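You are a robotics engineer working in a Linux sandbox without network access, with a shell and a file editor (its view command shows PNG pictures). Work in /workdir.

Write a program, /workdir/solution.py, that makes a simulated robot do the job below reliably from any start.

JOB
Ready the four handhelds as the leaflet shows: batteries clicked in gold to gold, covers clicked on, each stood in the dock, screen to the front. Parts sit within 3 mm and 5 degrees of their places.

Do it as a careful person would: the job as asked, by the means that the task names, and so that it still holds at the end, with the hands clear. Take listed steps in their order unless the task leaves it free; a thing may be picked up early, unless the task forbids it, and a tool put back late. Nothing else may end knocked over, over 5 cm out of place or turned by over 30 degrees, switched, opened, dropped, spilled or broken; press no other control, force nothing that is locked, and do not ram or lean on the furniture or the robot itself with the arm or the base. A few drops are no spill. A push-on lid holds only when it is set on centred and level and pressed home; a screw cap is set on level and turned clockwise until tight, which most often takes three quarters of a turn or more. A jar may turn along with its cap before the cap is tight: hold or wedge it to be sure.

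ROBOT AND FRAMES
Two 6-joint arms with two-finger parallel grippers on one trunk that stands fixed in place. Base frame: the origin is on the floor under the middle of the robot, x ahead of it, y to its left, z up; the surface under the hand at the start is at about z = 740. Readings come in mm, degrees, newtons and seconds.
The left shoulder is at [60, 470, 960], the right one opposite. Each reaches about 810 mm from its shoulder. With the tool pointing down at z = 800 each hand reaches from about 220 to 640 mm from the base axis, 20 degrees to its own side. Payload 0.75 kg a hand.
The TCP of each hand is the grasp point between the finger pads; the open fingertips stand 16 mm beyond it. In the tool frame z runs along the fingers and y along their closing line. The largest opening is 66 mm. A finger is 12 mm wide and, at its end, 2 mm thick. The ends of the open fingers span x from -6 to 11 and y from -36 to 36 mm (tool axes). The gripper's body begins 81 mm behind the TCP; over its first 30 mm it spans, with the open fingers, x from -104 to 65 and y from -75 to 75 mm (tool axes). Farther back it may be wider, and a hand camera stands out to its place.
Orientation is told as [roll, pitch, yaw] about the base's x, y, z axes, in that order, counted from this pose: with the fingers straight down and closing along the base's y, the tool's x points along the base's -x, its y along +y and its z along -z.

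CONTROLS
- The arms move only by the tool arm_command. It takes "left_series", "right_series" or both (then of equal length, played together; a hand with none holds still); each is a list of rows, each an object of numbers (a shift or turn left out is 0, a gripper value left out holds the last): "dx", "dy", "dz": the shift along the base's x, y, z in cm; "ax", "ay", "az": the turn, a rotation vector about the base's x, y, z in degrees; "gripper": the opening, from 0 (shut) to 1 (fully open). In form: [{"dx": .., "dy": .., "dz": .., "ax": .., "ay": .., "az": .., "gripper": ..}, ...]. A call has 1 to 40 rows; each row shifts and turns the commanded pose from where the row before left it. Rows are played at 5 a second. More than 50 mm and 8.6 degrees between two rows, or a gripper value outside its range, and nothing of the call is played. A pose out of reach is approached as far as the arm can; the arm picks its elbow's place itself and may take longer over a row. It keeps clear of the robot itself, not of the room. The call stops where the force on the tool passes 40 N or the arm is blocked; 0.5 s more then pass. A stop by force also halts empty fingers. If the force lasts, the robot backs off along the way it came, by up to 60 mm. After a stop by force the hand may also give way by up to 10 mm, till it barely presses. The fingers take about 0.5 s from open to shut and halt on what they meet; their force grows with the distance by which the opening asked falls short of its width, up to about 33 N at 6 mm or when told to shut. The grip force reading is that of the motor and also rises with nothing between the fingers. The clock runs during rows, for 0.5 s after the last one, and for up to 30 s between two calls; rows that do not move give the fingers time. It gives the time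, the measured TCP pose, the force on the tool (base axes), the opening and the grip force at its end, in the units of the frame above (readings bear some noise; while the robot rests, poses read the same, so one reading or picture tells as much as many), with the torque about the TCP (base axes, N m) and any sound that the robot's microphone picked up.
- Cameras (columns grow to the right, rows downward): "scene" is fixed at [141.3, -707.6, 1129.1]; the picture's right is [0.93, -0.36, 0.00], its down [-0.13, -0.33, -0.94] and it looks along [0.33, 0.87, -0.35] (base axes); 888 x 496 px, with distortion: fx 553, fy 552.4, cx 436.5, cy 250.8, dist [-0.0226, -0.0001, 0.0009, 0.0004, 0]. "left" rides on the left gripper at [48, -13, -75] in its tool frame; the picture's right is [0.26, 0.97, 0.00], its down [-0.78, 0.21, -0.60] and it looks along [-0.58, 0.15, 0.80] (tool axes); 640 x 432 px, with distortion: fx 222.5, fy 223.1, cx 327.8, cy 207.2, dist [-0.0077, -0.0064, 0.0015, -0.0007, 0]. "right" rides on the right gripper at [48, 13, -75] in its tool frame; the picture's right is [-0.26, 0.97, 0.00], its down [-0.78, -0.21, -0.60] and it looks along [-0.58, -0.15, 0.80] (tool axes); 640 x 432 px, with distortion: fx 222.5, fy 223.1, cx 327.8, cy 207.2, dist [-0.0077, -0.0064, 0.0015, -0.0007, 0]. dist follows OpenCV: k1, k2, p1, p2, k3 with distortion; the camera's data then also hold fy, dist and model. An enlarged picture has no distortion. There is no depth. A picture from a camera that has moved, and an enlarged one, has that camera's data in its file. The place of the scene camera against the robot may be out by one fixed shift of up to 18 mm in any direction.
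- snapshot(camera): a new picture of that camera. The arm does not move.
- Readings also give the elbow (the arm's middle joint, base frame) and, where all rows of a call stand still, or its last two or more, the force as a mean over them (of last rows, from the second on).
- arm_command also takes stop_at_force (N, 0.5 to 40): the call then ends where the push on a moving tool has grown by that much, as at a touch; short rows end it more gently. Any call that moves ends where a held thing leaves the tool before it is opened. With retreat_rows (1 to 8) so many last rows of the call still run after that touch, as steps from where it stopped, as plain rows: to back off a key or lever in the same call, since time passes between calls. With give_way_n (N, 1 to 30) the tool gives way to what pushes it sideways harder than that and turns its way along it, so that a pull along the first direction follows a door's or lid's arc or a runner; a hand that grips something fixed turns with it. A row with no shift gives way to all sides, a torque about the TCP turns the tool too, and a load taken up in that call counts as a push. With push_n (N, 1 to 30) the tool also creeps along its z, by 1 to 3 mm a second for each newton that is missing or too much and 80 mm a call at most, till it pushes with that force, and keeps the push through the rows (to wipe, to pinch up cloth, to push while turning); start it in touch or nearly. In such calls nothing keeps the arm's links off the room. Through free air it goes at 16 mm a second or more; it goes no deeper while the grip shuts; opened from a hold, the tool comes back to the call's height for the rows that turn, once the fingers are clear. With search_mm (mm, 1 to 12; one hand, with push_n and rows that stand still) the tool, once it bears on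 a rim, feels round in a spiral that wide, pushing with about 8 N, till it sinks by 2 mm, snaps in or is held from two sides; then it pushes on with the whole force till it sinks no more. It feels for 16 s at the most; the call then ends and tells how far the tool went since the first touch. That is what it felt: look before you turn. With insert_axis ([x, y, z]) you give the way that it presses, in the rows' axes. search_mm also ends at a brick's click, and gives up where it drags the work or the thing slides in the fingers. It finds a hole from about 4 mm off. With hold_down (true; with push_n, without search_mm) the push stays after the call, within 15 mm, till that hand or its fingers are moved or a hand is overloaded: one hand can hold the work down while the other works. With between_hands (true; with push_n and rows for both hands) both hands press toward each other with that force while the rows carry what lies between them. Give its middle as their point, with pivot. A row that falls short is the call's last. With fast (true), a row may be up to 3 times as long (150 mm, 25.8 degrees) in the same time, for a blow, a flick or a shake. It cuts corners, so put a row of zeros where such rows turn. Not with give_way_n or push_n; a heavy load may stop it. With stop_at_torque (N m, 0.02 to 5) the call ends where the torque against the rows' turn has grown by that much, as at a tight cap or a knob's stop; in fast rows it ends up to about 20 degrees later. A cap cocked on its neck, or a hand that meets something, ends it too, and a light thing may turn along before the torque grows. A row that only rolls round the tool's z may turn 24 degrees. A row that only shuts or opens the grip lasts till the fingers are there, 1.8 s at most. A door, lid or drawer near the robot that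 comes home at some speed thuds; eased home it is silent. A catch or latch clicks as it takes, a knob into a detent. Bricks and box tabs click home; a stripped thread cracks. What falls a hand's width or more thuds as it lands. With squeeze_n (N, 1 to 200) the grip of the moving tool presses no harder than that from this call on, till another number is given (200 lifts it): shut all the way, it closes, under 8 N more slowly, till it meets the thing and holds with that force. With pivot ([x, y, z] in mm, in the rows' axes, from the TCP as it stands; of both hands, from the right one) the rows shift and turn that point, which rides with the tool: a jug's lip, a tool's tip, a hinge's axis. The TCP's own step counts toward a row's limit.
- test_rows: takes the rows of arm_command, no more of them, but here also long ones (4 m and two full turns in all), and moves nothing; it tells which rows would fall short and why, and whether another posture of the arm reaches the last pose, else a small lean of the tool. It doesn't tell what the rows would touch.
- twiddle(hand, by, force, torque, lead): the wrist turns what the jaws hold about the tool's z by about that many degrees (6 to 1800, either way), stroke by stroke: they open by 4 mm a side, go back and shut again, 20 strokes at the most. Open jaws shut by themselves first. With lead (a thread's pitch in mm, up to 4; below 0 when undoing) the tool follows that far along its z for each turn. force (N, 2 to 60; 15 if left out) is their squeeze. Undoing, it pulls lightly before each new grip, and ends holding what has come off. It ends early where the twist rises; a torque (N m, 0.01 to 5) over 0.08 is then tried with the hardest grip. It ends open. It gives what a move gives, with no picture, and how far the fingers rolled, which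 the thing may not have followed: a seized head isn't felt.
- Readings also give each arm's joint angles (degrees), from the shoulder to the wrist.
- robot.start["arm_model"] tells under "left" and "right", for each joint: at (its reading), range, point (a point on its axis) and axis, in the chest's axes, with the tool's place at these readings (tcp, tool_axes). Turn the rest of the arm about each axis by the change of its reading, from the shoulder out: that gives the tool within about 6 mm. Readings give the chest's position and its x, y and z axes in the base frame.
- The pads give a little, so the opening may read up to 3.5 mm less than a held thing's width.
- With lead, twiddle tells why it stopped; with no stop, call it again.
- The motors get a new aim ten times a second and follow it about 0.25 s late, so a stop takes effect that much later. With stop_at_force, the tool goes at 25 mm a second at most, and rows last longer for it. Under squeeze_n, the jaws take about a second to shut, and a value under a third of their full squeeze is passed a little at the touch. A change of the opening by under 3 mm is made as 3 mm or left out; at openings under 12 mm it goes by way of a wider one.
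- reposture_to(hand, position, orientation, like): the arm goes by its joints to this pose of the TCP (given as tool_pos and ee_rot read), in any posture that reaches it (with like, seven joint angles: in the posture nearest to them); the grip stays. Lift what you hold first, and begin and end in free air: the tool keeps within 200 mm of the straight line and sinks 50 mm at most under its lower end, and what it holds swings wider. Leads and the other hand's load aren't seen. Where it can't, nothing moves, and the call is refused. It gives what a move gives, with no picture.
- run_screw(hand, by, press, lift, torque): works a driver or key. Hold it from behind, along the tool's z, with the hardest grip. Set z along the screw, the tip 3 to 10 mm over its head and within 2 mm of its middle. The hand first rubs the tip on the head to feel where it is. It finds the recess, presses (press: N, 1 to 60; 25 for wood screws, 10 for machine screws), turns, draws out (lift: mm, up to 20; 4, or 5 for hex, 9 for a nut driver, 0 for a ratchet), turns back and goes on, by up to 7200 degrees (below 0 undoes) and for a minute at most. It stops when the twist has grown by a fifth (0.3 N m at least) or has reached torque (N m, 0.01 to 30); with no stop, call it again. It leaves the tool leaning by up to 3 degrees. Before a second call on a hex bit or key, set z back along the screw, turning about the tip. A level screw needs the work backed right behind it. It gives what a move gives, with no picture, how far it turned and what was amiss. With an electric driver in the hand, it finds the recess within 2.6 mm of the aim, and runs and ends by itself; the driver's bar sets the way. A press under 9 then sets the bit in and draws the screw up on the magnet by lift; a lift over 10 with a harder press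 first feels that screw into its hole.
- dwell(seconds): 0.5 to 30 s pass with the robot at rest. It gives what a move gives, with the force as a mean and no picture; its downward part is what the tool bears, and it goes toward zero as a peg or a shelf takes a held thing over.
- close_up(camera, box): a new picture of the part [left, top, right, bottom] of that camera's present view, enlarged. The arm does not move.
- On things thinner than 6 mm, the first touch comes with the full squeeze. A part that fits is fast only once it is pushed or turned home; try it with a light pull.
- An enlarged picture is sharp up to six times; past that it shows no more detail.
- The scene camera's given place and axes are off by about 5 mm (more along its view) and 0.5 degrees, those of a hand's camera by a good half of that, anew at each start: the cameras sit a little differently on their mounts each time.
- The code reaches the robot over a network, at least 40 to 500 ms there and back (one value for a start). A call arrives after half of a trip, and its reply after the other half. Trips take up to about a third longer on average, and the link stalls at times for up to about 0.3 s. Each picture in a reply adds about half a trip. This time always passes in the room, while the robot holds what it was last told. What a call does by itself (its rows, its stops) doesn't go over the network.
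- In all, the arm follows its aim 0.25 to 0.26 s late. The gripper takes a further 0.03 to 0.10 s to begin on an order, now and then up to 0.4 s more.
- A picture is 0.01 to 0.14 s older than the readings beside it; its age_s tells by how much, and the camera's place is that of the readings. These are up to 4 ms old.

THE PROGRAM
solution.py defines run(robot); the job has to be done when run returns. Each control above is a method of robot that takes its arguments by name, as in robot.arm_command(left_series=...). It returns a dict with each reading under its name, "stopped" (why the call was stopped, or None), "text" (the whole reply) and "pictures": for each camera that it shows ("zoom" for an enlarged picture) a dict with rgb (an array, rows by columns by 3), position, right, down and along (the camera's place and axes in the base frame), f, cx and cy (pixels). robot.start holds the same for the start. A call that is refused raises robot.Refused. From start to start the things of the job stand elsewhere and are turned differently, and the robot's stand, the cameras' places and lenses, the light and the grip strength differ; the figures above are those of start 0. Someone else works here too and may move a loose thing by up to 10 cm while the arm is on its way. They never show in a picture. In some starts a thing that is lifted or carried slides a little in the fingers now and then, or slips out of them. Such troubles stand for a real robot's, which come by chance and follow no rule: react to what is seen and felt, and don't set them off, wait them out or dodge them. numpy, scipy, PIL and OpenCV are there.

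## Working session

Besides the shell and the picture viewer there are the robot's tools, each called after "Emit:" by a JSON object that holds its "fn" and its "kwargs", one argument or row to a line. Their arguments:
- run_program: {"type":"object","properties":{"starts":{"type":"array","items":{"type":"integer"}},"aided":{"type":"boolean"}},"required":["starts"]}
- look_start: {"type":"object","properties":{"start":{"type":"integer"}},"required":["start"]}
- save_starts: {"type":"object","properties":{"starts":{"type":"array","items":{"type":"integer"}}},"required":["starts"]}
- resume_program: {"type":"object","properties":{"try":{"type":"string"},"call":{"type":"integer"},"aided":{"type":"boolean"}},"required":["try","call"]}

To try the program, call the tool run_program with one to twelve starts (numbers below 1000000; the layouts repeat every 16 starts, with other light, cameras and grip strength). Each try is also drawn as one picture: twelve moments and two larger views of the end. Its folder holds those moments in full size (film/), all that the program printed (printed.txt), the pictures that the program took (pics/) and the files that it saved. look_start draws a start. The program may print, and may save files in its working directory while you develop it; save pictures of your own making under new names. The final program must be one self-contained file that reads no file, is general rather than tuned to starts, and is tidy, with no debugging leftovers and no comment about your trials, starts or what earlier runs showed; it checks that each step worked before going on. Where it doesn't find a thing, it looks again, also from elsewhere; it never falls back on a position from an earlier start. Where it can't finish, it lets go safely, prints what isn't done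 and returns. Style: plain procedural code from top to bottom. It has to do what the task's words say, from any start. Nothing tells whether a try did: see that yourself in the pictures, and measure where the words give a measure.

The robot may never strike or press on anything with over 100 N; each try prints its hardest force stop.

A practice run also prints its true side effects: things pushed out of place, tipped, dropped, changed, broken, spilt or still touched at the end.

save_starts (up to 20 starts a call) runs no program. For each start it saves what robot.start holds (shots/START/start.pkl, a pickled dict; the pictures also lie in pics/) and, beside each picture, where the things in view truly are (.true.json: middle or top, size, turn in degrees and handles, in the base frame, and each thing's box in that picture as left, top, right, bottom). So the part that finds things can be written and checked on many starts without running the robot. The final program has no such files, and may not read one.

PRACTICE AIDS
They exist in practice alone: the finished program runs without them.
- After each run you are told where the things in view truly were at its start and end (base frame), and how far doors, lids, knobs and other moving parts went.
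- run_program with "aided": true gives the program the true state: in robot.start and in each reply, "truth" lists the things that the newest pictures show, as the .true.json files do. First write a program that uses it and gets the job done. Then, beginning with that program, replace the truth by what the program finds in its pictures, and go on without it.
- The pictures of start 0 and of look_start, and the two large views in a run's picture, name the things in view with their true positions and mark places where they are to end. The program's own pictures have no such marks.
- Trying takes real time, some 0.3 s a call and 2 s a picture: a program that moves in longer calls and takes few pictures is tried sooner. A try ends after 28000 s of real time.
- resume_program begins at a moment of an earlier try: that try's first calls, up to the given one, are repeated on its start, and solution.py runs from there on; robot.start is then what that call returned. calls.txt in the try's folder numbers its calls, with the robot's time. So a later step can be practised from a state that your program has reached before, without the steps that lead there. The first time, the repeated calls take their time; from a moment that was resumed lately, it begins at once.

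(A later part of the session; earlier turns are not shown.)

```bash
cd /workdir && wc -l src/*.py && cat src/1_base.py src/2_vision.py
```

```text
  342 src/1_base.py
  263 src/2_vision.py
  239 src/3_motion.py
  147 src/4_survey.py
  205 src/5_plan.py
  293 src/6_steps.py
 1489 total
"""Readies four handhelds: batteries in, covers on, each stood in the dock.

Lengths are in mm and poses are 4x4 matrices in the base frame. Things are found by fitting the
edges of small models to hand-camera pictures. The same pictures calibrate the soft arms.
"""
from itertools import combinations, islice, permutations, product

import cv2
import numpy as np

DEG = np.pi / 180
TABLE = 740.0
SIDE = {"left": 1.0, "right": -1.0}
OTHER = {"left": "right", "right": "left"}

ARMS = {}       # hand -> readings, calibration and what it holds
THINGS = []     # what lies or stands on the table, each a dict with kind and pose


class Mishap(Exception):
    """A step did not work: the table has to be looked over before going on."""


# ---------------------------------------------------------------- poses

def rot(vector):
    return cv2.Rodrigues(np.asarray(vector, float))[0]


def rotvec(matrix):
    return cv2.Rodrigues(np.ascontiguousarray(matrix[:3, :3]))[0].ravel()


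def pose(rotation, position):
    result = np.eye(4)
    result[:3, :3], result[:3, 3] = rotation, position
    return result


def frame(x=0.0, y=0.0, z=0.0, roll=0.0, pitch=0.0, yaw=0.0):
    return pose(rot([0, 0, yaw * DEG]) @ rot([0, pitch * DEG, 0]) @ rot([roll * DEG, 0, 0]), [x, y, z])


def inv(p):
    return pose(p[:3, :3].T, -p[:3, :3].T @ p[:3, 3])


def apply(p, points):
    return np.asarray(points) @ p[:3, :3].T + p[:3, 3]


def shifted(p, vector):
    return pose(p[:3, :3], p[:3, 3] + vector)


def raised(p, height):
    return shifted(p, [0, 0, height])


def nudged(p, step):
    """The pose after a shift and a turn about its own origin, both in the outer axes."""
    return pose(rot(step[3:]) @ p[:3, :3], p[:3, 3] + step[:3])


def difference(a, b):
    """The step that nudges b onto a."""
    return np.r_[a[:3, 3] - b[:3, 3], rotvec(a[:3, :3] @ b[:3, :3].T)]


def distance(a, b):
    return np.linalg.norm(a[:3, 3] - b[:3, 3])


def angle(a, b):
    return np.linalg.norm(difference(a, b)[3:]) / DEG


def heading(p):
    return np.arctan2(p[1, 0], p[0, 0]) / DEG


def unit(vectors):
    return vectors / (np.linalg.norm(vectors, axis=-1, keepdims=True) + 1e-12)


# ---------------------------------------------------------------- the arms

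DOWN = frame(pitch=180)
UPPER_ARM, FOREARM, HAND = np.array([59.55, 0.0, 300.0]), 300.0, 199.8
JOINT_MIN = np.radians([-175, -104, 16, -175, 8, -175])
JOINT_MAX = np.radians([175, 70, 178, 175, 126, 175])

# Calibration of one arm: joint offsets, sag per N m, shift of the base, the camera's turn on its mount.
OFFSET, SAG, SHIFT, MOUNT = slice(0, 6), slice(6, 12), slice(12, 15), slice(15, 18)
CAL_START = np.r_[np.zeros(6), np.radians([0, 0, -0.12, -0.4, -0.4, 0]), np.zeros(6)]
CAL_SPREAD = np.r_[np.radians([0.8, 0.8, 0.8, 3, 3, 3, 0.01, 0.04, 0.08, 0.3, 0.2, 0.01]),
                   [6, 6, 5], np.radians([0.25, 0.25, 0.25])]


def shoulder(hand):
    return np.array([60.0, 470.0 * SIDE[hand], 960.0])


def chain(hand, q):
    """The tool's pose, and a point on the axis and the axis of every joint."""
    s = -SIDE[hand]
    r1 = rot([0, 0, s * q[0]])
    r3 = r1 @ rot([0, q[1] + q[2], 0])
    r4 = r3 @ rot([0, 0, s * q[3]])
    r6 = r4 @ rot([0, q[4], 0]) @ rot([0, 0, s * q[5]])
    base = shoulder(hand)
    elbow = base + r1 @ rot([0, q[1], 0]) @ UPPER_ARM
    wrist = elbow + r3[:, 2] * FOREARM
    axes = np.array([[0, 0, s], r1[:, 1], r1[:, 1], s * r3[:, 2], r4[:, 1], s * r6[:, 2]])
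    return pose(r6, wrist + r6[:, 2] * HAND), np.array([base, base, elbow, wrist, wrist, wrist]), axes


def joints_for(hand, tool):
    """Joint angles of the nominal arm, elbow up; beyond its reach the arm is stretched."""
    s = -SIDE[hand]
    wrist = tool[:3, 3] - HAND * tool[:3, 2] - shoulder(hand)
    upper, crook = np.linalg.norm(UPPER_ARM), np.arctan2(UPPER_ARM[0], UPPER_ARM[2])
    bend = np.arccos(np.clip((wrist @ wrist - upper ** 2 - FOREARM ** 2) / (2 * upper * FOREARM), -1, 1))
    q1 = np.arctan2(wrist[1], wrist[0])
    q2 = (np.arctan2(np.hypot(*wrist[:2]), wrist[2]) - crook
          - np.arctan2(FOREARM * np.sin(bend), upper + FOREARM * np.cos(bend)))
    q3 = bend + crook
    m = (rot([0, 0, q1]) @ rot([0, q2 + q3, 0])).T @ tool[:3, :3]
    return np.array([s * q1, q2, q3, s * np.arctan2(m[1, 2], m[0, 2]), np.arccos(np.clip(m[2, 2], -1, 1)),
                     s * np.arctan2(m[2, 1], -m[2, 0])])


def weight_torques(hand, q):
    tool, points, axes = chain(hand, q)
    centres = np.array([(points[1] + points[2]) / 2, (points[2] + points[3]) / 2, apply(tool, [-10, 0, -115])])
    weights = np.array([7.8, 7.4, 7.4]) * (np.array([1, 2, 5]) >= np.arange(6)[:, None])
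    levers = np.einsum("jk,jki->ji", weights, centres - points[:, None]) / 1000
    return levers[:, 0] * axes[:, 1] - levers[:, 1] * axes[:, 0]


def joint_errors(hand, q):
    cal = ARMS[hand]["cal"]
    return cal[OFFSET] + cal[SAG] * weight_torques(hand, q)


def tool_at(hand, q):
    """Where the tool truly is when the joints read q."""
    return shifted(chain(hand, q + joint_errors(hand, q))[0], ARMS[hand]["cal"][SHIFT])


def tool_now(hand):
    return tool_at(hand, ARMS[hand]["q"])


def mount(hand):
    arm = ARMS[hand]
    return nudged(arm["mount"], np.r_[arm["mount shift"], arm["cal"][MOUNT]])


def solve(hand, tool):
    """What the joints have to read for the tool to be truly at this pose."""
    q = joints_for(hand, shifted(tool, -ARMS[hand]["cal"][SHIFT]))
    return q - joint_errors(hand, q)


def spare(hand, tool):
    """Degrees left at the tightest joint, or mm left of the arm's length if that is less."""
    cal = ARMS[hand]["cal"]
    tool = shifted(tool, -cal[SHIFT])
    q = joints_for(hand, tool) - cal[OFFSET]
    length = np.linalg.norm(UPPER_ARM) + FOREARM - np.linalg.norm(apply(tool, [0, 0, -HAND]) - shoulder(hand))
    return min((q - JOINT_MIN).min() / DEG, (JOINT_MAX - q).min() / DEG, length)


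def read_tool(reply, hand):
    return frame(*reply[hand + "_tool_pos"], *reply[hand + "_ee_rot"]) @ DOWN


def read_camera(picture):
    u, _, vt = np.linalg.svd(np.array([picture["right"], picture["down"], picture["along"]]).T)
    return pose(u @ vt, picture["position"])


def take_readings(reply):
    for hand, arm in ARMS.items():
        arm.update(q=joints_for(hand, read_tool(reply, hand)), width=reply[hand + "_grip_width"],
                   force=np.array(reply[hand + "_force"]))
    return reply


def start_arms(start):
    for hand in SIDE:
        picture = start["pictures"][hand]
        ARMS[hand] = {"cal": CAL_START.copy(), "mount": inv(read_tool(start, hand)) @ read_camera(picture),
                      "mount shift": np.zeros(3), "lens": (picture["f"], np.array([picture["cx"], picture["cy"]])),
                      "held": None, "grasp": None, "clicked": False, "adrift": True}
    take_readings(start)
    for hand, arm in ARMS.items():
        arm["aim"] = aim_for(hand, arm["q"])


# ---------------------------------------------------------------- shapes

# Cross-sections of a finger from its tip back: z, range of x, range of y beyond half the opening.
FINGER = [(14.5, (-2, 9), (0, 2.8)), (-17, (-13, 15.5), (2, 16)), (-33, (-19, 21), (3, 24)),
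          (-52, (-23, 27), (3, 27)), (-78, (-30, 26), (0, 34))]

SIZE = {"handheld": np.array([55.8, 148, 20]), "battery": np.array([36, 58, 14.0]),
        "cover": np.array([45, 67, 12.5]), "dock": np.array([364, 106, 18.0])}
PARTS = ["battery", "cover"]
SEAT = {"battery": frame(0, 6, 12), "cover": frame(0, 6, 16.3)}     # in the handheld; +y is its gold, upper end
CUP_SIZE = np.array([72, 36, 42.0])
CUPS = [frame(88 * (k - 1.5), 4, 50.3, roll=-12) for k in range(4)]  # middle of each rim; -y is the dock's front
WALLS = [(0, 70.5, 34.6, 45), (90, 34.6, 70.5, 42), (180, 70.5, 34.6, 38), (270, 34.6, 70.5, 42)]
HALF_TURN = frame(yaw=180)
OVER = frame(pitch=180)                                              # turns a handheld over about its length
SLOTS = [cup @ frame(z=40, roll=90) @ OVER for cup in CUPS]          # a handheld that stands in the cup
YELLOW, BLUE, LIGHT = 0, 1, 2


def finger_sections(width, side):
    return np.array([[[x, side * (width / 2 + y), z] for x in xs for y in ys] for z, xs, ys in FINGER])


def boxes_of(thing, at=None):
    """The thing as solid boxes, each a pose and a size."""
    at = thing["pose"] if at is None else at
    boxes = [(at, SIZE[thing["kind"]])] + [(at @ SEAT[part], SIZE[part]) for part in thing["parts"]]
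    if thing["kind"] == "dock":
        boxes += [(at @ cup @ frame(z=-CUP_SIZE[2] / 2), CUP_SIZE) for cup in CUPS]
    return boxes


def outline_edges(at, size, radius, channel, sign, foot=1.0):
    """Edges of a rounded box, seen where they form its outline; foot weighs those of the underside."""
    edges, half, axes = [], size / 2 - radius, np.eye(3)
    for k, si, sj in product(range(3), (-1, 1), (-1, 1)):
        n1, n2 = si * axes[(k + 1) % 3], sj * axes[(k + 2) % 3]
        middle, along = (n1 + n2) * half, axes[k] * half
        weight = foot if (n1 + n2)[2] < 0 else 1.0
        if weight:
            edges.append((apply(at, middle - along), apply(at, middle + along), at[:3, :3] @ n1, at[:3, :3] @ n2,
                          radius, True, channel, sign, weight))
    return edges


def patch_edges(at, width, length, channel, sign, sides=4):
    """Edges of a rectangle on a face that looks along the z of at; the fourth side is the one at +y."""
    half = np.array([width, length, 0]) / 2
    edges = []
    for out in np.array([[1, 0, 0], [-1, 0, 0], [0, -1, 0], [0, 1, 0]])[:sides]:
        along = np.abs(out[[1, 0, 2]]) * half
        edges.append((apply(at, out * half - along), apply(at, out * half + along), at[:3, 2], at[:3, :3] @ out,
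                      0.0, False, channel, sign, 1.0))
    return edges


def battery_edges(at):
    edges = outline_edges(at, SIZE["battery"], 1.4, BLUE, 1) + patch_edges(at @ frame(0, -8, 7.1), 22.2, 30.2, BLUE, -1)
    for x in (-10, 0, 10):
        edges += patch_edges(at @ frame(x, 23.5, 7.2), 6.1, 11, BLUE, -1, sides=3)
    return edges


def cover_edges(at):
    edges = outline_edges(at, SIZE["cover"], 1.5, LIGHT, -1, foot=0.15)
    for y in (-12, -6, 0, 6, 12):
        edges += patch_edges(at @ frame(0, y, 6.75), 24, 1.6, LIGHT, 1)[2:]
    return edges


def handheld_edges(parts):
    edges = (outline_edges(frame(), SIZE["handheld"], 4.5, YELLOW, 1)
             + patch_edges(frame(0, -52, 10.1), 34.1, 12.1, YELLOW, -1)             # the label
             + patch_edges(OVER @ frame(0, 0, 10.1), 46.8, 136.6, YELLOW, -1)       # the front panel
             + patch_edges(OVER @ frame(0, 30.4, 10.1), 42.2, 66.6, LIGHT, 1)       # the screen
             + patch_edges(OVER @ frame(0, -15.9, 10.1), 26, 9.4, YELLOW, 1))       # the orange key
    if "cover" in parts:
        return edges + cover_edges(SEAT["cover"])
    if "battery" in parts:
        return edges + battery_edges(SEAT["battery"])
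    edges += patch_edges(frame(0, 6.1, 4.9), 36.6, 58.4, YELLOW, -1)
    for x in (-10, 0, 10):
        edges += patch_edges(frame(x, 29.5, 5.2), 6.1, 9.1, LIGHT, 1)
    return edges


def dock_edges():
    edges = outline_edges(frame(z=1), SIZE["dock"] - [0, 0, 2], 4, LIGHT, -1, foot=0.15)
    for cup in CUPS:
        for turn, width, depth, height in WALLS:
            wall = cup @ frame(yaw=turn) @ frame(0, -depth / 2, -height / 2, roll=90)
            edges += patch_edges(wall, width, height, LIGHT, -1)[2 * bool(turn % 180):]
        edges += patch_edges(cup @ frame(0, -17.5, -17.3, roll=90), 14, 14, LIGHT, -1)       # the number
        for x in (-10, 0, 10):
            edges += patch_edges(cup @ frame(x, 0, -33.5), 4.5, 4.5, YELLOW, 1)              # the contacts
    return edges


def sample_edges(edges, step):
    """Edges as arrays of points along them."""
    counts = [max(2, int(np.linalg.norm(e[1] - e[0]) / step)) for e in edges]
    start, end, *rest = [np.repeat(np.array(column), counts, axis=0) for column in zip(*edges)]
    share = np.concatenate([(np.arange(n) + 0.75) / (n + 0.5) for n in counts])[:, None]
    model = dict(zip(("n1", "n2", "radius", "outline", "channel", "sign", "weight"), rest))
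    return dict(model, point=start + share * (end - start), along=unit(end - start))


def model_of(thing):
    """The thing's edge points, and the boxes by which it hides its own edges."""
    kind, parts = thing["kind"], thing["parts"]
    if kind == "handheld":
        rim = [(frame(22.5 * s, 0, 8), np.array([8, 100, 4])) for s in (-1, 1)]
        rim += [(frame(0, 6.1 + 33.4 * s, 8), np.array([50, 8, 4])) for s in (-1, 1)]
        solid = [(frame(z=-2.5), np.array([51, 143, 11]))] + [(SEAT[part], SIZE[part] - 1.6) for part in parts[-1:]]
        return sample_edges(handheld_edges(parts), 3), rim + solid
    if kind == "dock":
        walls = [(cup @ frame(yaw=turn) @ frame(0, 3 - depth / 2, -height / 2 - 1), np.array([width - 2, 4, height]))
                 for cup in CUPS for turn, width, depth, height in WALLS]
        return sample_edges(dock_edges(), 4), walls
    return sample_edges(battery_edges(frame()) if kind == "battery" else cover_edges(frame()), 3), []


def new_thing(kind, at, parts=(), slot=None):
    """A handheld may have parts and stand in a slot of the dock; a loose part may lie on a handheld."""
    return {"kind": kind, "pose": at, "parts": list(parts), "slot": slot, "on": None}


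def things(kind):
    return [thing for thing in THINGS if thing["kind"] == kind]


def forget(thing):
    THINGS[:] = [other for other in THINGS if other is not thing]


def flat(thing, at):
    """The pose of the thing when it lies level on the table near this pose, with the same face up."""
    level = frame(at[0, 3], at[1, 3], yaw=np.arctan2(-at[0, 1], at[1, 1]) / DEG, pitch=180 * (at[2, 2] < 0))
    return raised(level, TABLE - min(place[2, 3] - size[2] / 2 for place, size in boxes_of(thing, level)))


# ---------------------------------------------------------------- seeing

CONTRAST = np.array([0.5, 0.35, 0.45])
RAIL = 0.78     # the gripper's rail hides what lies farther below the optical axis than this slope
SCATTER = np.random.default_rng(0).uniform(-1, 1, (900, 6)) * (np.arange(900) > 0)[:, None]


def make_view(hand, picture):
    """A picture as yellowness, blueness and brightness, with the pixels that the fingers leave free."""
    rgb = cv2.GaussianBlur(picture["rgb"].astype(np.float32), (0, 0), 0.8)
    total = rgb.sum(2) + 30
    yellow = 3 * (rgb[..., :2].mean(2) - rgb[..., 2]) / total
    arm = ARMS[hand]
    arm["q"] = joints_for(hand, read_camera(picture) @ inv(arm["mount"]))
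    view = {"hand": hand, "q": arm["q"], "width": arm["width"], "image": np.dstack([yellow, -yellow, np.log(total)]),
            "f": picture["f"], "centre": np.array([picture["cx"], picture["cy"]])}
    update_view(view)
    return view


def update_view(view):
    """Places the view's camera by the present calibration and masks the gripper."""
    hand = view["hand"]
    view["camera"] = tool_at(hand, view["q"]) @ mount(hand)
    free = np.ones(view["image"].shape[:2], np.uint8)
    free[max(0, int(view["centre"][1] + RAIL * view["f"])):] = 0
    for side in (-1, 1):
        corners = project(view, apply(inv(mount(hand)), finger_sections(view["width"], side)))
        for k in range(len(corners) - 1):
            hull = cv2.convexHull(corners[k:k + 2].reshape(-1, 2).round().astype(np.int32))
            cv2.fillConvexPoly(free, hull, 0)
    free = cv2.erode(free, np.ones((5, 5), np.uint8), borderValue=0)
    view["free"] = free.astype(bool)


def project(view, points):
    return points[..., :2] / np.maximum(points[..., 2:], 5.0) * view["f"] + view["centre"]


def lookup(image, pixels, *channel):
    column = np.clip(pixels[..., 0] + 0.5, 0, image.shape[1] - 1).astype(int)
    row = np.clip(pixels[..., 1] + 0.5, 0, image.shape[0] - 1).astype(int)
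    return image[(row, column, *channel)]


def hidden(eye, points, boxes):
    result = np.zeros(len(points), bool)
    for at, size in boxes:
        start = apply(inv(at), eye)
        ray = apply(inv(at), points) - start + 1e-9
        a, b = (-size / 2 - start) / ray, (size / 2 - start) / ray
        enter, leave = np.minimum(a, b).max(1), np.maximum(a, b).min(1)
        result |= (enter < leave) & (enter < 1) & (leave > 0)
    return result


def facing_edges(view, model, at, boxes):
    """The model's edge points that no solid hides, in the camera's frame, with their outward directions."""
    local = inv(view["camera"]) @ at
    point = apply(local, model["point"])
    along, n1, n2 = [model[key] @ local[:3, :3].T for key in ("along", "n1", "n2")]
    ray = unit(point)
    a, b = (n1 * ray).sum(1), (n2 * ray).sum(1)
    out = unit(np.cross(along, ray))
    out *= np.sign((out * (n2 + n1 * model["outline"][:, None])).sum(1))[:, None]
    point = point + out * model["radius"][:, None]
    index = np.nonzero(np.where(model["outline"], a * b < 0, a < -0.12) & (point[:, 2] > 15))[0]
    index = index[~hidden(view["camera"][:3, 3], apply(view["camera"], point[index]), boxes)]
    return index, point[index], out[index]


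def rough_fit(view, model, at, boxes, spread):
    """Tries poses within the spread, in narrowing rounds, for the best contrast across the edges."""
    for scale in (2.0, 0.8, 0.3):
        index, point, out = facing_edges(view, model, at, boxes)
        if lookup(view["free"], project(view, point)).sum() < 8:
            break
        keep = slice(None, None, 1 + len(index) // 130)
        index, point, out = index[keep], point[keep], out[keep]
        local = inv(view["camera"]) @ at
        steps = SCATTER * spread * scale
        shift, turn = steps[:, :3] @ local[:3, :3].T, steps[:, 3:] @ local[:3, :3].T
        pixels = project(view, point + shift[:, None] + np.cross(turn[:, None], point - local[:3, 3]))
        reach = np.maximum(1.5, np.clip(0.2 * scale * spread[:3].max(), 0.7, 5) * view["f"] / point[:, 2:])
        across = unit(out[:, :2]) * reach
        channel = model["channel"][index]
        step = lookup(view["image"], pixels - across, channel) - lookup(view["image"], pixels + across, channel)
        score = np.tanh(step * model["sign"][index] / CONTRAST[channel])
        best = steps[np.where(lookup(view["free"], pixels), score, 0.15).sum(1).argmax()]
        at = at @ nudged(frame(), best)
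    return at


def find_edges(view, model, at, boxes, reach):
    """Searches the picture across each visible edge point; gives the finds and how many were sought."""
    index, point, out = facing_edges(view, model, at, boxes)
    pixels = project(view, point)
    free = lookup(view["free"], pixels)
    index, pixels, out = index[free], pixels[free], out[free]
    if not len(index):
        return index, pixels, out, 0
    across, offsets, rows = unit(out[:, :2]), np.arange(-reach - 2.0, reach + 3), np.arange(len(index))
    profile = 0
    for aside in (-1.5, 0, 1.5):
        line = (pixels + aside * across[:, ::-1] * [1, -1])[:, None] + offsets[:, None] * across[:, None]
        profile = profile + cv2.remap(view["image"], line.astype(np.float32), None, cv2.INTER_LINEAR,
                                      borderMode=cv2.BORDER_REPLICATE)[rows, :, model["channel"][index]]
    slope = (profile[:, :-2] - profile[:, 2:]) / 6 * model["sign"][index][:, None]
    left, middle, right, offsets = slope[:, :-2], slope[:, 1:-1], slope[:, 2:], offsets[2:-2]
    peak = (middle >= left) & (middle > right) & (middle > 0.025)
    merit = np.sqrt(np.where(peak, middle, 0)) * np.exp(-0.5 * (offsets / reach) ** 2)
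    k = merit.argmax(1)
    left, middle, right, found = left[rows, k], middle[rows, k], right[rows, k], peak[rows, k]
    offset = offsets[k] + 0.5 * (left - right) / np.minimum(left - 2 * middle + right, -1e-9)
    return index[found], (pixels + offset[:, None] * across)[found], out[found], len(index)


def edge_errors(view, model, at, index, pixels, out):
    """Pixel distances of the finds from the model's edges, and how a nudge of the model changes them."""
    camera = view["camera"]
    point = apply(at, model["point"][index])
    ray = np.c_[(pixels - view["centre"]) / view["f"], np.ones(len(index))]
    normal = unit(np.cross(model["along"][index] @ at[:3, :3].T @ camera[:3, :3], ray))
    normal *= np.sign((normal * out).sum(1))[:, None]
    local = apply(inv(camera), point)
    scale = view["f"] / local[:, 2] / np.linalg.norm(normal[:, :2], axis=1)
    slope = normal @ camera[:3, :3].T * scale[:, None]
    error = ((normal * local).sum(1) + model["radius"][index]) * scale
    return error, np.c_[slope, np.cross(point - at[:3, 3], slope)]


def fine_fit(view, model, at, boxes, guess, spread, reaches=(6, 4, 3, 3)):
    """Least-squares fit of the edges, held to the guess by the spread."""
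    axes = np.kron(np.eye(2), guess[:3, :3])
    prior = axes @ np.diag(spread ** -2.0) @ axes.T
    for reach in reaches:
        index, pixels, out, sought = find_edges(view, model, at, boxes, reach)
        if len(index) < 10:
            return {"pose": at, "share": 0.0, "count": 0}
        for k in range(3):
            error, slope = edge_errors(view, model, at, index, pixels, out)
            noise = max(0.6, reach / (3 + 2 * k))
            weight = model["weight"][index] / (noise ** 2 + error ** 2) / 4
            info = slope.T @ (slope * weight[:, None])
            at = nudged(at, -np.linalg.solve(info + prior, slope.T @ (weight * error) + prior @ difference(at, guess)))
    count = (np.abs(error) < np.maximum(1.0, 0.5 * np.linalg.norm(slope[:, :3], axis=1))).sum()
    doubt = np.sqrt(np.linalg.eigvalsh(np.linalg.inv(info + prior)[:3, :3])[-1])
    return {"pose": at, "share": count / sought, "count": count, "info": info, "doubt": doubt}


def spread_of(x, y, z, roll, pitch, yaw):
    """How far a guess may be off, in mm and degrees along the thing's own axes."""
    return np.array([x, y, z, roll * DEG, pitch * DEG, yaw * DEG])


def locate(view, thing, guess, spread):
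    """Fits the thing to the view near the guess."""
    model, own = model_of(thing)
    others = [box for other in THINGS if other is not thing and distance(other["pose"], guess) > 8
              for box in boxes_of(other)]
    at = rough_fit(view, model, guess, others + [(guess @ place, size) for place, size in own], spread)
    for reaches in ((7, 4), (3, 3)):
        fit = fine_fit(view, model, at, others + [(at @ place, size) for place, size in own], guess, spread, reaches)
        at = fit["pose"]
    needed = 0.9 if fit["count"] < 24 else 0.5 if thing["kind"] == "dock" or thing["on"] else 0.65
    fit["good"] = fit["count"] >= 14 and fit["share"] > needed
    fit["merit"] = fit["count"] * fit["share"] ** 2 * fit["good"]
    return fit


def candidates(view, kind, height):
    """Places where a patch of the kind's colour and size shows in the view laid flat at this height."""
    cell = 6 if kind == "dock" else 4
    x, y = np.meshgrid(np.arange(120, 800, cell), np.arange(-760, 760, cell))
    local = apply(inv(view["camera"]), np.dstack([x, y, np.full(x.shape, height)]))
    pixels = project(view, local)
    seen = lookup(view["free"], pixels) & (np.linalg.norm(local, axis=2) < 2.3 * (view["camera"][2, 3] - height))
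    if seen.sum() < 200:
        return []
    yellow, _, light = np.moveaxis(lookup(view["image"], pixels), 2, 0)
    table = seen & (light >= np.percentile(light[seen], 50))
    yellow = yellow - np.median(yellow[table])
    if kind in ("handheld", "battery"):
        value = np.clip(yellow / 0.6 if kind == "handheld" else -yellow / 0.4, 0, 1)
    else:
        value = np.clip(np.median(light[table]) - light - 0.15, 0, 0.8) / 0.8 * (np.abs(yellow) < 0.3)
    value = (value * seen).astype(np.float32)
    half = SIZE[kind][:2] / 2
    radius = int(np.hypot(*half) / cell) + 4
    u, v = np.mgrid[-radius:radius + 1, -radius:radius + 1][::-1] * cell
    yaws, scores = np.arange(0, 180, 5 if kind == "dock" else 10), []
    for cos, sin in zip(np.cos(yaws * DEG), np.sin(yaws * DEG)):
        beyond = np.maximum(np.abs(u * cos + v * sin) - half[0], np.abs(v * cos - u * sin) - half[1])
        inside, ring = beyond < 0, (beyond > cell) & (beyond < 3.5 * cell)
        kernel = (inside / inside.sum() - ring / ring.sum()).astype(np.float32)
        scores.append(cv2.filter2D(value, -1, kernel, borderType=cv2.BORDER_CONSTANT))
    score, best, result = np.max(scores, 0), np.argmax(scores, 0), []
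    while score.max() > 0.3 and len(result) < (1 if kind == "dock" else 8):
        k = np.unravel_index(score.argmax(), score.shape)
        result.append(frame(x[k], y[k], height - SIZE[kind][2] / 3, yaw=yaws[best[k]]))
        score[np.hypot(x - x[k], y - y[k]) < 40] = 0
    return result


def calibrate_mount(hand, views):
    """Places the camera against the fingers, whose outline shows in the brightest of many views."""
    edges, half = [], views[0]["width"] / 2
    for s in (-1, 1):
        upper, lower = np.array([8.4, s * half, 13.9]), np.array([-1.2, s * half, 13.9])
        for a, b, out in ((upper + [0, s * 2.36, 0], [14.8, s * (half + 15.3), -17.1], [1, 0, 1]),
                          (upper, lower, [0, -s, 1]), (lower, [-17.7, s * (half + 4.5), -32.1], [0, -s, 0])):
            edges.append((a, np.array(b), [-0.6, 0, -0.8], out, 0.0, False, LIGHT, -1, 1.0))
    view = dict(views[0], image=np.max([v["image"] for v in views], 0), camera=ARMS[hand]["mount"],
                free=np.ones_like(views[0]["free"]))
    model, spread = sample_edges(edges, 1.5), spread_of(5, 5, 5, 0.05, 0.05, 0.05)
    fit = fine_fit(view, model, rough_fit(view, model, frame(), [], spread), [], frame(), spread, (10, 6, 4, 3, 3))
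    if fit["share"] > 0.5:
        ARMS[hand]["mount shift"] = -fit["pose"][:3, 3]
    return fit["share"] > 0.5


def calibrate_arms(views):
    """Adjusts both arms' calibration and the things' places so that all sightings agree."""
    hands, n = list(ARMS), len(CAL_START)
    first_view = 2 * n + 3 * len(THINGS)
    shake = np.tile(spread_of(0.8, 0.8, 0.6, 0.2, 0.2, 0.1), len(views))
    prior = np.r_[np.tile(CAL_SPREAD, 2), np.tile(spread_of(100, 100, 30, 0, 0, 30)[[0, 1, 5]], len(THINGS)), shake] ** -2
    column = {id(thing): 2 * n + 3 * k for k, thing in enumerate(THINGS)}
    blocks = []
    for k, view in enumerate(views):
        hand, q = view["hand"], view["q"]
        tool, points, axes = chain(hand, q)
        camera = tool_at(hand, q) @ mount(hand)
        joints = np.r_[np.cross(axes, camera[:3, 3] - points).T, axes.T]
        by_cal = np.c_[joints, joints * weight_torques(hand, q), np.eye(6)[:, :3], np.r_[np.zeros((3, 3)), tool[:3, :3]]]
        for sighting in view["sightings"]:
            thing, seen, lever, rows = sighting["thing"], camera @ sighting["local"], np.eye(6), np.zeros((6, len(prior)))
            lever[:3, 3:] = np.cross(np.eye(3), seen[:3, 3] - camera[:3, 3]).T
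            rows[:, n * hands.index(hand):][:, :n] = lever @ by_cal
            rows[:, first_view + 6 * k:][:, :6] = lever
            rows[:, column[id(thing)]:][:, :3] = -np.eye(6)[:, [0, 1, 5]]
            root = np.linalg.cholesky(sighting["info"] + 1e-6 * np.eye(6)).T
            blocks.append((root @ rows, root @ difference(seen, thing["pose"])))
    if not blocks:
        return
    rows, errors = np.array([b[0] for b in blocks]), np.array([b[1] for b in blocks])
    strayed = np.zeros(len(prior))
    strayed[:2 * n] = np.concatenate([ARMS[hand]["cal"] - CAL_START for hand in hands])
    weight = np.ones(len(blocks))
    for _ in range(5):
        weighted = (rows * weight[:, None, None]).reshape(-1, len(prior)).T
        step = -np.linalg.solve(weighted @ rows.reshape(-1, len(prior)) + np.diag(prior),
                                weighted @ errors.ravel() + prior * strayed)
        weight = 1 / (1 + ((rows @ step + errors) ** 2).sum(1) / 12)
    for k, hand in enumerate(hands):
        ARMS[hand]["cal"] = ARMS[hand]["cal"] + step[n * k:n * k + n]
    for thing in THINGS:
        x, y, yaw = step[column[id(thing)]:][:3]
        thing["pose"] = nudged(thing["pose"], np.array([x, y, 0, 0, 0, yaw]))
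    for view in views:
        update_view(view)
```

```bash
cd /workdir && cat src/3_motion.py src/4_survey.py
```

```text
# ---------------------------------------------------------------- moving

ROW_KEYS = ("dx", "dy", "dz", "ax", "ay", "az")
DROOP = np.radians([0, 0.19, 0.13, 0, 0, 0])      # per N m: how far a joint rests from its command
GIVE = np.radians([0.25, 0.25, 0.25, 0.5, 0.5, 0.5])   # per N m: how far a joint yields to a push
STICK = 0.25 * DEG                                # how far the command leads before the first joint begins to move
UP = np.array([0, 0, 1.0])
OPEN = 66.0
DECK = (frame(-13, 0, 736), np.array([400, 1400, 200.0]))     # the robot's own base, with the margin that it keeps


def box_points(at, size, step):
    """Points on the surface of a box."""
    grid = np.array(list(product(*[np.linspace(-1, 1, 2 + int(side / step)) for side in size])))
    return apply(at, grid[np.abs(grid).max(1) == 1] * size / 2)


BODY_BOXES = [(frame(-18, 0, -116), np.array([172, 150, 70])), (frame(50, 0, -80), np.array([36, 60, 30])),
              (frame(0, 0, -200), np.array([80, 80, 80]))]
BODY = np.concatenate([box_points(at, size, 30) for at, size in BODY_BOXES])


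def hand_points(width):
    """Points on the hand's surface in the tool frame: the fingers first."""
    sections = np.array([finger_sections(width, side) for side in (-1, 1)])
    between = [sections[:, :-1] + share * np.diff(sections, axis=1) for share in (0, 0.25, 0.5, 0.75)]
    return np.r_[np.reshape(between, (-1, 3)), BODY]


def obstacles(*ignored):
    return [DECK] + [box for thing in THINGS if not any(thing is other for other in ignored) for box in boxes_of(thing)]


def leaflet_zone():
    """The space behind the dock in which the leaflet stands."""
    feet = [frame(dock["pose"][0, 3] + 110, dock["pose"][1, 3], TABLE, pitch=15) for dock in things("dock")]
    return [(foot @ frame(100, 0, 140), np.array([200, 640, 280])) for foot in feet]


def gap_between(points, boxes, result=200.0):
    """The least distance of the points from the boxes, unless the given result is less."""
    low, high = points.min(0), points.max(0)
    for at, size in boxes:
        if np.linalg.norm(np.clip(at[:3, 3], low, high) - at[:3, 3]) < np.linalg.norm(size) / 2 + result:
            beyond = np.abs((points - at[:3, 3]) @ at[:3, :3]) - size / 2
            gaps = np.linalg.norm(np.maximum(beyond, 0), axis=1) + np.minimum(beyond.max(1), 0)
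            result = min(result, gaps.min())
    return result


def clearance(points, boxes):
    return gap_between(points, boxes, points[:, 2].min() - TABLE)


def moving_points(hand):
    """The hand and what it holds, in the tool frame."""
    arm = ARMS[hand]
    load = boxes_of(arm["held"], inv(arm["grasp"])) if arm["held"] else []
    return np.concatenate([hand_points(arm["width"])] + [box_points(at, size, 20) for at, size in load])


def note(reply):
    """Takes in the readings of a reply; a held thing goes with its hand."""
    take_readings(reply)
    for hand, arm in ARMS.items():
        if arm["held"]:
            arm["held"]["pose"] = tool_now(hand) @ inv(arm["grasp"])
    return reply


def rows_between(hand, start, end, longest):
    """Rows that take the command from one set of joint angles straight to another."""
    count = 1
    while True:
        tools = [chain(hand, q)[0] for q in np.linspace(start, end, count + 1)]
        steps = np.array([difference(b, a) for a, b in zip(tools, tools[1:])]) / np.repeat([10, DEG], 3)
        excess = max(np.linalg.norm(steps[:, :3], axis=1).max() * 10 / longest,
                     np.linalg.norm(steps[:, 3:], axis=1).max() / 8.2)
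        if excess <= 1:
            return [dict(zip(ROW_KEYS, map(float, step))) for step in steps]
        count = max(count + 1, int(count * excess))


def play(robot, hand, rows):
    """Plays rows and tells why they stopped, if they did; the commands then start afresh from where the arms are."""
    arm = ARMS[hand]
    for first in range(0, len(rows), 40):
        reply = note(robot.arm_command(**{hand + "_series": rows[first:first + 40]}))
        arm["clicked"] |= "snap" in reply["text"]
        if reply["stopped"] or "out of reach" in reply["text"]:
            for either in ARMS:
                ARMS[either].update(aim=aim_for(either, ARMS[either]["q"]), adrift=True)
            return reply["stopped"] or "out of reach"
    return None


def command(robot, hand, aims, longest=45):
    """Sends the command through these joint angles."""
    arm = ARMS[hand]
    aims = [arm["aim"]] + [np.clip(aim, JOINT_MIN, JOINT_MAX) for aim in aims]
    arm["aim"] = aims[-1]
    stopped = play(robot, hand, [row for a, b in zip(aims, aims[1:]) for row in rows_between(hand, a, b, longest)])
    if stopped:
        raise Mishap(f"the {hand} hand was stopped: {stopped}")


def anchor(robot, hand):
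    """Gives the present aim as an absolute pose, so that the relative rows count from a known one."""
    arm = ARMS[hand]
    tool = chain(hand, arm["aim"])[0]
    r = (tool @ DOWN)[:3, :3]
    angles = np.array([np.arctan2(r[2, 1], r[2, 2]), -np.arcsin(r[2, 0]), np.arctan2(r[1, 0], r[0, 0])]) / DEG
    try:
        note(robot.reposture_to(hand=hand, position=tool[:3, 3].tolist(), orientation=angles.tolist(),
                                like=np.insert(arm["aim"] / DEG, 2, 0).tolist()))
        arm["adrift"] = False
    except robot.Refused:
        pass


def aim_for(hand, q):
    return q - DROOP * weight_torques(hand, q)


def route(hand, goal):
    """Joint angles for the lowest way to the goal that keeps clear of everything."""
    points, other = moving_points(hand), tool_now(OTHER[hand])
    boxes = obstacles(ARMS[hand]["held"]) + [(other @ at, size) for at, size in BODY_BOXES]
    start = tool_now(hand)
    lows = [apply(tool, points)[:, 2].min() for tool in (start, goal)]
    needed = min(18, *[clearance(apply(tool, points), boxes) - 4 for tool in (start, goal)])
    best = -np.inf, None
    for height in TABLE + np.array([45, 60, 80, 105, 140, 200]):
        ends = [solve(hand, raised(tool, max(0, height - low))) for tool, low in zip((start, goal), lows)]
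        way = [ARMS[hand]["q"]]
        for q in np.linspace(*ends, 2 + int(np.abs(ends[1] - ends[0]).max() / (15 * DEG))):
            tool = tool_at(hand, q)
            lack = height - apply(tool, points)[:, 2].min()
            lifted = solve(hand, raised(tool, lack)) if lack > 3 else q
            way.append(lifted if np.abs(lifted - q).max() < 45 * DEG else q)
        way.append(solve(hand, goal))
        least = min(clearance(apply(tool_at(hand, q), points), boxes)
                    for a, b in zip(way, way[1:]) for q in np.linspace(a, b, 4, endpoint=False))
        best = max(best, (least, way), key=lambda option: option[0])
        if least >= needed:
            break
    if best[0] < min(needed, 4):
        raise Mishap(f"the {hand} hand has no clear way")
    return [b for a, b in zip(best[1], best[1][1:]) if np.abs(b - a).max() > 1e-3] or best[1][-1:]


def travel(robot, hand, goal):
    """Goes through free air to within some millimetres of the goal."""
    command(robot, hand, [aim_for(hand, q) for q in route(hand, goal)])
    if ARMS[hand]["adrift"]:
        anchor(robot, hand)


def offset_from(hand, goal, back):
    """How far the tool is from the goal along the direction back, and across it."""
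    error = tool_now(hand)[:3, 3] - goal[:3, 3]
    return error @ back, np.linalg.norm(np.cross(error, back))


def approach(robot, hand, goal, back, gap, stride=12.0):
    """Closes in on the goal from the direction back, up to the gap, and steers the soft arm into line on the way.

    Tells whether it got there without meeting anything.
    """
    arm = ARMS[hand]
    for _ in range(20):
        height = offset_from(hand, goal, back)[0]
        if height < gap + 1 or arm["force"] @ back > 13:
            break
        level = solve(hand, shifted(goal, back * height))
        ahead = solve(hand, shifted(goal, back * (height - np.clip((height - gap + 2) / 2.5, 2, stride))))
        error = level - arm["q"]
        change = ahead - level + error * np.clip(offset_from(hand, goal, back)[1], 0.4, 0.75)
        aim, way = arm["aim"] + change, np.clip(change[0] / (0.15 * DEG), -1, 1)
        aim[0] = arm["q"][0] + change[0] + way * max((arm["aim"] - arm["q"])[0] * np.sign(way), STICK)
        command(robot, hand, [aim], longest=25)
    return offset_from(hand, goal, back)[0] < gap + 2.5


def push(robot, hand, shift):
    """Moves the command on from where it is, so that the arm keeps the load that it bears."""
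    arm = ARMS[hand]
    command(robot, hand, [arm["aim"] + solve(hand, shifted(tool_now(hand), shift)) - arm["q"]], longest=8)


def back_off(robot, hand, shift):
    command(robot, hand, [aim_for(hand, solve(hand, shifted(tool_now(hand), shift)))], longest=15)


def press(robot, hand, back, force):
    """Goes on in short steps until something clicks or pushes back with the force.

    Once in touch, each joint is loaded by its share of a straight push, so that the work is not shoved aside.
    """
    arm = ARMS[hand]
    for _ in range(18):
        felt = arm["force"] @ back
        if arm["clicked"] or felt > force:
            break
        tool, points, axes = chain(hand, arm["q"])
        onward = solve(hand, shifted(tool_now(hand), -2.5 * back)) - arm["q"]
        harder = GIVE * (np.cross(axes, tool[:3, 3] - points) / 1000 @ (-2.8 * back))
        command(robot, hand, [arm["aim"] + onward + (harder - onward) * np.clip((felt - 3) / 4, 0, 1)])


def set_grip(robot, hand, width):
    play(robot, hand, [{"gripper": width / OPEN}, {}])


def rest_pose(hand):
    return frame(300, 480 * SIDE[hand], 1000) @ DOWN


def park(robot, hand):
    if distance(tool_now(hand), rest_pose(hand)) > 40:
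        travel(robot, hand, rest_pose(hand))


def look(robot, hand, box):
    return make_view(hand, robot.close_up(camera=hand, box=box)["pictures"]["zoom"])


def look_at(robot, hand, *solids):
    """A close-up that frames these boxes."""
    f, centre = ARMS[hand]["lens"]
    corners = np.concatenate([box_points(at, size + 24, 1000) for at, size in solids])
    pixels = project({"f": f, "centre": centre}, apply(inv(tool_now(hand) @ mount(hand)), corners))
    whole = np.array([640, 432])
    low, high = np.clip(pixels.min(0), 0, whole), np.clip(pixels.max(0), 0, whole)
    size = whole * np.clip(((high - low) / whole).max(), 0.25, 1)
    corner = np.clip((low + high - size) / 2, 0, whole - size)
    return look(robot, hand, [int(v) for v in (*corner, *(corner + size))])


# ---------------------------------------------------------------- looking the table over

SURVEY_BOX = [60, 0, 580, 310]
SURVEY = [(270, 500, 1000, 0, 0, 0), (450, 500, 990, 0, 0, -30), (430, 330, 970, 0, 15, -75), (300, 300, 930, -20, 0, 35),
          (270, 130, 980, 0, 0, 0), (430, 110, 960, 0, -30, -10), (330, 40, 930, 0, -25, -150)]
SECOND_SURVEY = [(360, 620, 960, 0, 0, 20), (540, 540, 960, 0, -25, 0), (540, 300, 980, 0, -35, 0), (420, 220, 930, 0, 0, 90),
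                 (340, 90, 900, 0, 0, 0), (360, 200, 910, 0, 0, -100), (350, 420, 910, 0, 0, -140)]
COUNT = {"dock": 1, "handheld": 4, "battery": 4, "cover": 4}
LEVEL = spread_of(7, 7, 2, 0.7, 0.7, 6)
ANYHOW = spread_of(8, 8, 10, 14, 14, 8)


def take_views(robot, poses):
    views = []
    for hand, s in SIDE.items():
        park(robot, OTHER[hand])
        set_grip(robot, hand, OPEN)
        for x, y, z, roll, pitch, yaw in poses:
            tool = frame(x, s * y, z, s * roll, pitch, s * yaw) @ DOWN
            while clearance(apply(tool, hand_points(OPEN)), obstacles()) < 30:
                tool = raised(tool, 15)
            travel(robot, hand, tool)
            views.append(look(robot, hand, SURVEY_BOX))
    return views


def lacking(kind):
    """How many of the kind are neither found loose nor known to be fitted."""
    return COUNT[kind] - sum(kind in [thing["kind"]] + thing["parts"] for thing in THINGS)


def postures(kind, at, stage):
    """The ways in which a thing may lie at this place; handhelds have at most so many parts as the stage says."""
    if kind == "handheld":
        forms = [(frame(), PARTS[:count]) for count in range(stage + 1)] + [(OVER, PARTS)] * (stage == len(PARTS))
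    else:
        forms = [(frame(), [])]
    return [new_thing(kind, at @ turn @ face, parts) for face, parts in forms
            for turn in (frame(), HALF_TURN)[:1 if kind == "cover" else 2]]


def sighting_of(view, thing, fit):
    return {"thing": thing, "local": inv(view["camera"]) @ fit["pose"], "info": fit["info"], "merit": fit["merit"]}


def gather(views, radius):
    """Makes one thing of the sightings that lie within the radius of a better one."""
    THINGS.clear()
    for view, sighting in sorted([(v, s) for v in views for s in v["sightings"]], key=lambda pair: -pair[1]["merit"]):
        kind = sighting["thing"]["kind"]
        seen = flat(sighting["thing"], view["camera"] @ sighting["local"])
        near = [thing for thing in things(kind) if distance(thing["pose"], seen) < radius]
        if not near:
            THINGS.append(new_thing(kind, seen))
        sighting["thing"] = (near or THINGS[-1:])[0]
        if angle(sighting["thing"]["pose"], seen) > 90:
            sighting["local"] = sighting["local"] @ HALF_TURN


def calibrate_roughly(views):
    """A first calibration of the arms, by the small things that show in several views."""
    for hand in SIDE:
        calibrate_mount(hand, [view for view in views if view["hand"] == hand])
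    for view in views:
        update_view(view)
        view["sightings"] = []
        for kind in ["handheld"] + PARTS:
            for guess in candidates(view, kind, TABLE + SIZE[kind][2]):
                thing, fit = max(((thing, locate(view, thing, thing["pose"], spread_of(6, 6, 10, 2.5, 2.5, 6)))
                                  for thing in postures(kind, guess, 0)), key=lambda pair: pair[1]["merit"])
                view["sightings"] += [sighting_of(view, thing, fit)] if fit["good"] else []
    for radius in (0, 35, 25):
        gather(views, radius)
        calibrate_arms(views)


def is_new(thing):
    """Whether one of its kind is lacking and nothing that is known fills its middle."""
    known = [other for other in THINGS if thing["slot"] is None or other["kind"] != "dock"]
    boxes = [box for other in known for box in boxes_of(other)]
    return lacking(thing["kind"]) > 0 and gap_between(thing["pose"][None, :3, 3], boxes) > 0


def accept(views, supposed):
    """Tries the supposed things on all views and keeps those that are borne out best."""
    trials = [(thing, [locate(view, thing, thing["pose"], spread_of(3, 3, 2, 0.5, 0.5, 1.5)) for view in views])
              for thing in supposed if is_new(thing)]
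    for thing, fits in sorted(trials, key=lambda trial: -sum(fit["merit"] for fit in trial[1])):
        best = max(fits, key=lambda fit: fit["merit"])
        if best["merit"] > 30 and is_new(thing):
            THINGS.append(thing)
            thing["pose"] = best["pose"] if thing["on"] or thing["slot"] is not None else flat(thing, best["pose"])
            for view, fit in zip(views, fits):
                view["sightings"] += [sighting_of(view, thing, fit)] if fit["good"] else []


def suppose(views, kind, stage, lift, spread):
    """Things that fit the patches of the kind's colour which nothing known accounts for."""
    found = []
    for view in views:
        for guess in candidates(view, kind, TABLE + SIZE[kind][2] + lift):
            for thing in filter(is_new, postures(kind, guess, stage)):
                fit = locate(view, thing, raised(flat(thing, thing["pose"]), lift), spread * (1 + (kind == "dock")))
                found += [(fit["merit"], dict(thing, pose=fit["pose"]))] if fit["good"] else []
    supposed = []
    for _, thing in sorted(found, key=lambda pair: -pair[0]):
        if not any(distance(thing["pose"], other["pose"]) < 5 and angle(thing["pose"], other["pose"]) < 8
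                   and thing["parts"] == other["parts"] for other in supposed):
            supposed.append(thing)
    return supposed[:12]


def find_things(views, expected):
    """Looks for each thing where it is expected, then level on the table, then askew or on top of another."""
    stage = max([0] + [len(thing["parts"]) for thing in expected])
    THINGS.clear()
    for view in views:
        view["sightings"] = []
    for kind in COUNT:
        accept(views, [thing for thing in expected if thing["kind"] == kind and thing["slot"] is None])
        if kind == "handheld" and stage == len(PARTS):
            accept(views, [new_thing(kind, dock["pose"] @ slot, PARTS, k)
                           for dock in things("dock") for k, slot in enumerate(SLOTS)])
        if lacking(kind):
            accept(views, suppose(views, kind, stage, 0, LEVEL))
    for kind in ["handheld"] + PARTS:
        if lacking(kind) and THINGS:
            supposed = suppose(views, kind, stage, 10, ANYHOW) + suppose(views, kind, stage, 24, ANYHOW)
            for thing in supposed:
                thing["on"] = min(THINGS, key=lambda other: gap_between(thing["pose"][None, :3, 3], boxes_of(other)))
            accept(views, supposed)


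def survey(robot, first=False):
    """Finds all things afresh, from further places too if one is lacking."""
    views = take_views(robot, SURVEY)
    if first:
        calibrate_roughly(views)
    expected = [other for thing in THINGS for other in (postures(thing["kind"], thing["pose"], 0) if first else [thing])]
    find_things(views, expected)
    if any(lacking(kind) for kind in COUNT):
        views += take_views(robot, SECOND_SURVEY)
        find_things(views, expected)
    if first:
        calibrate_arms(views)
```

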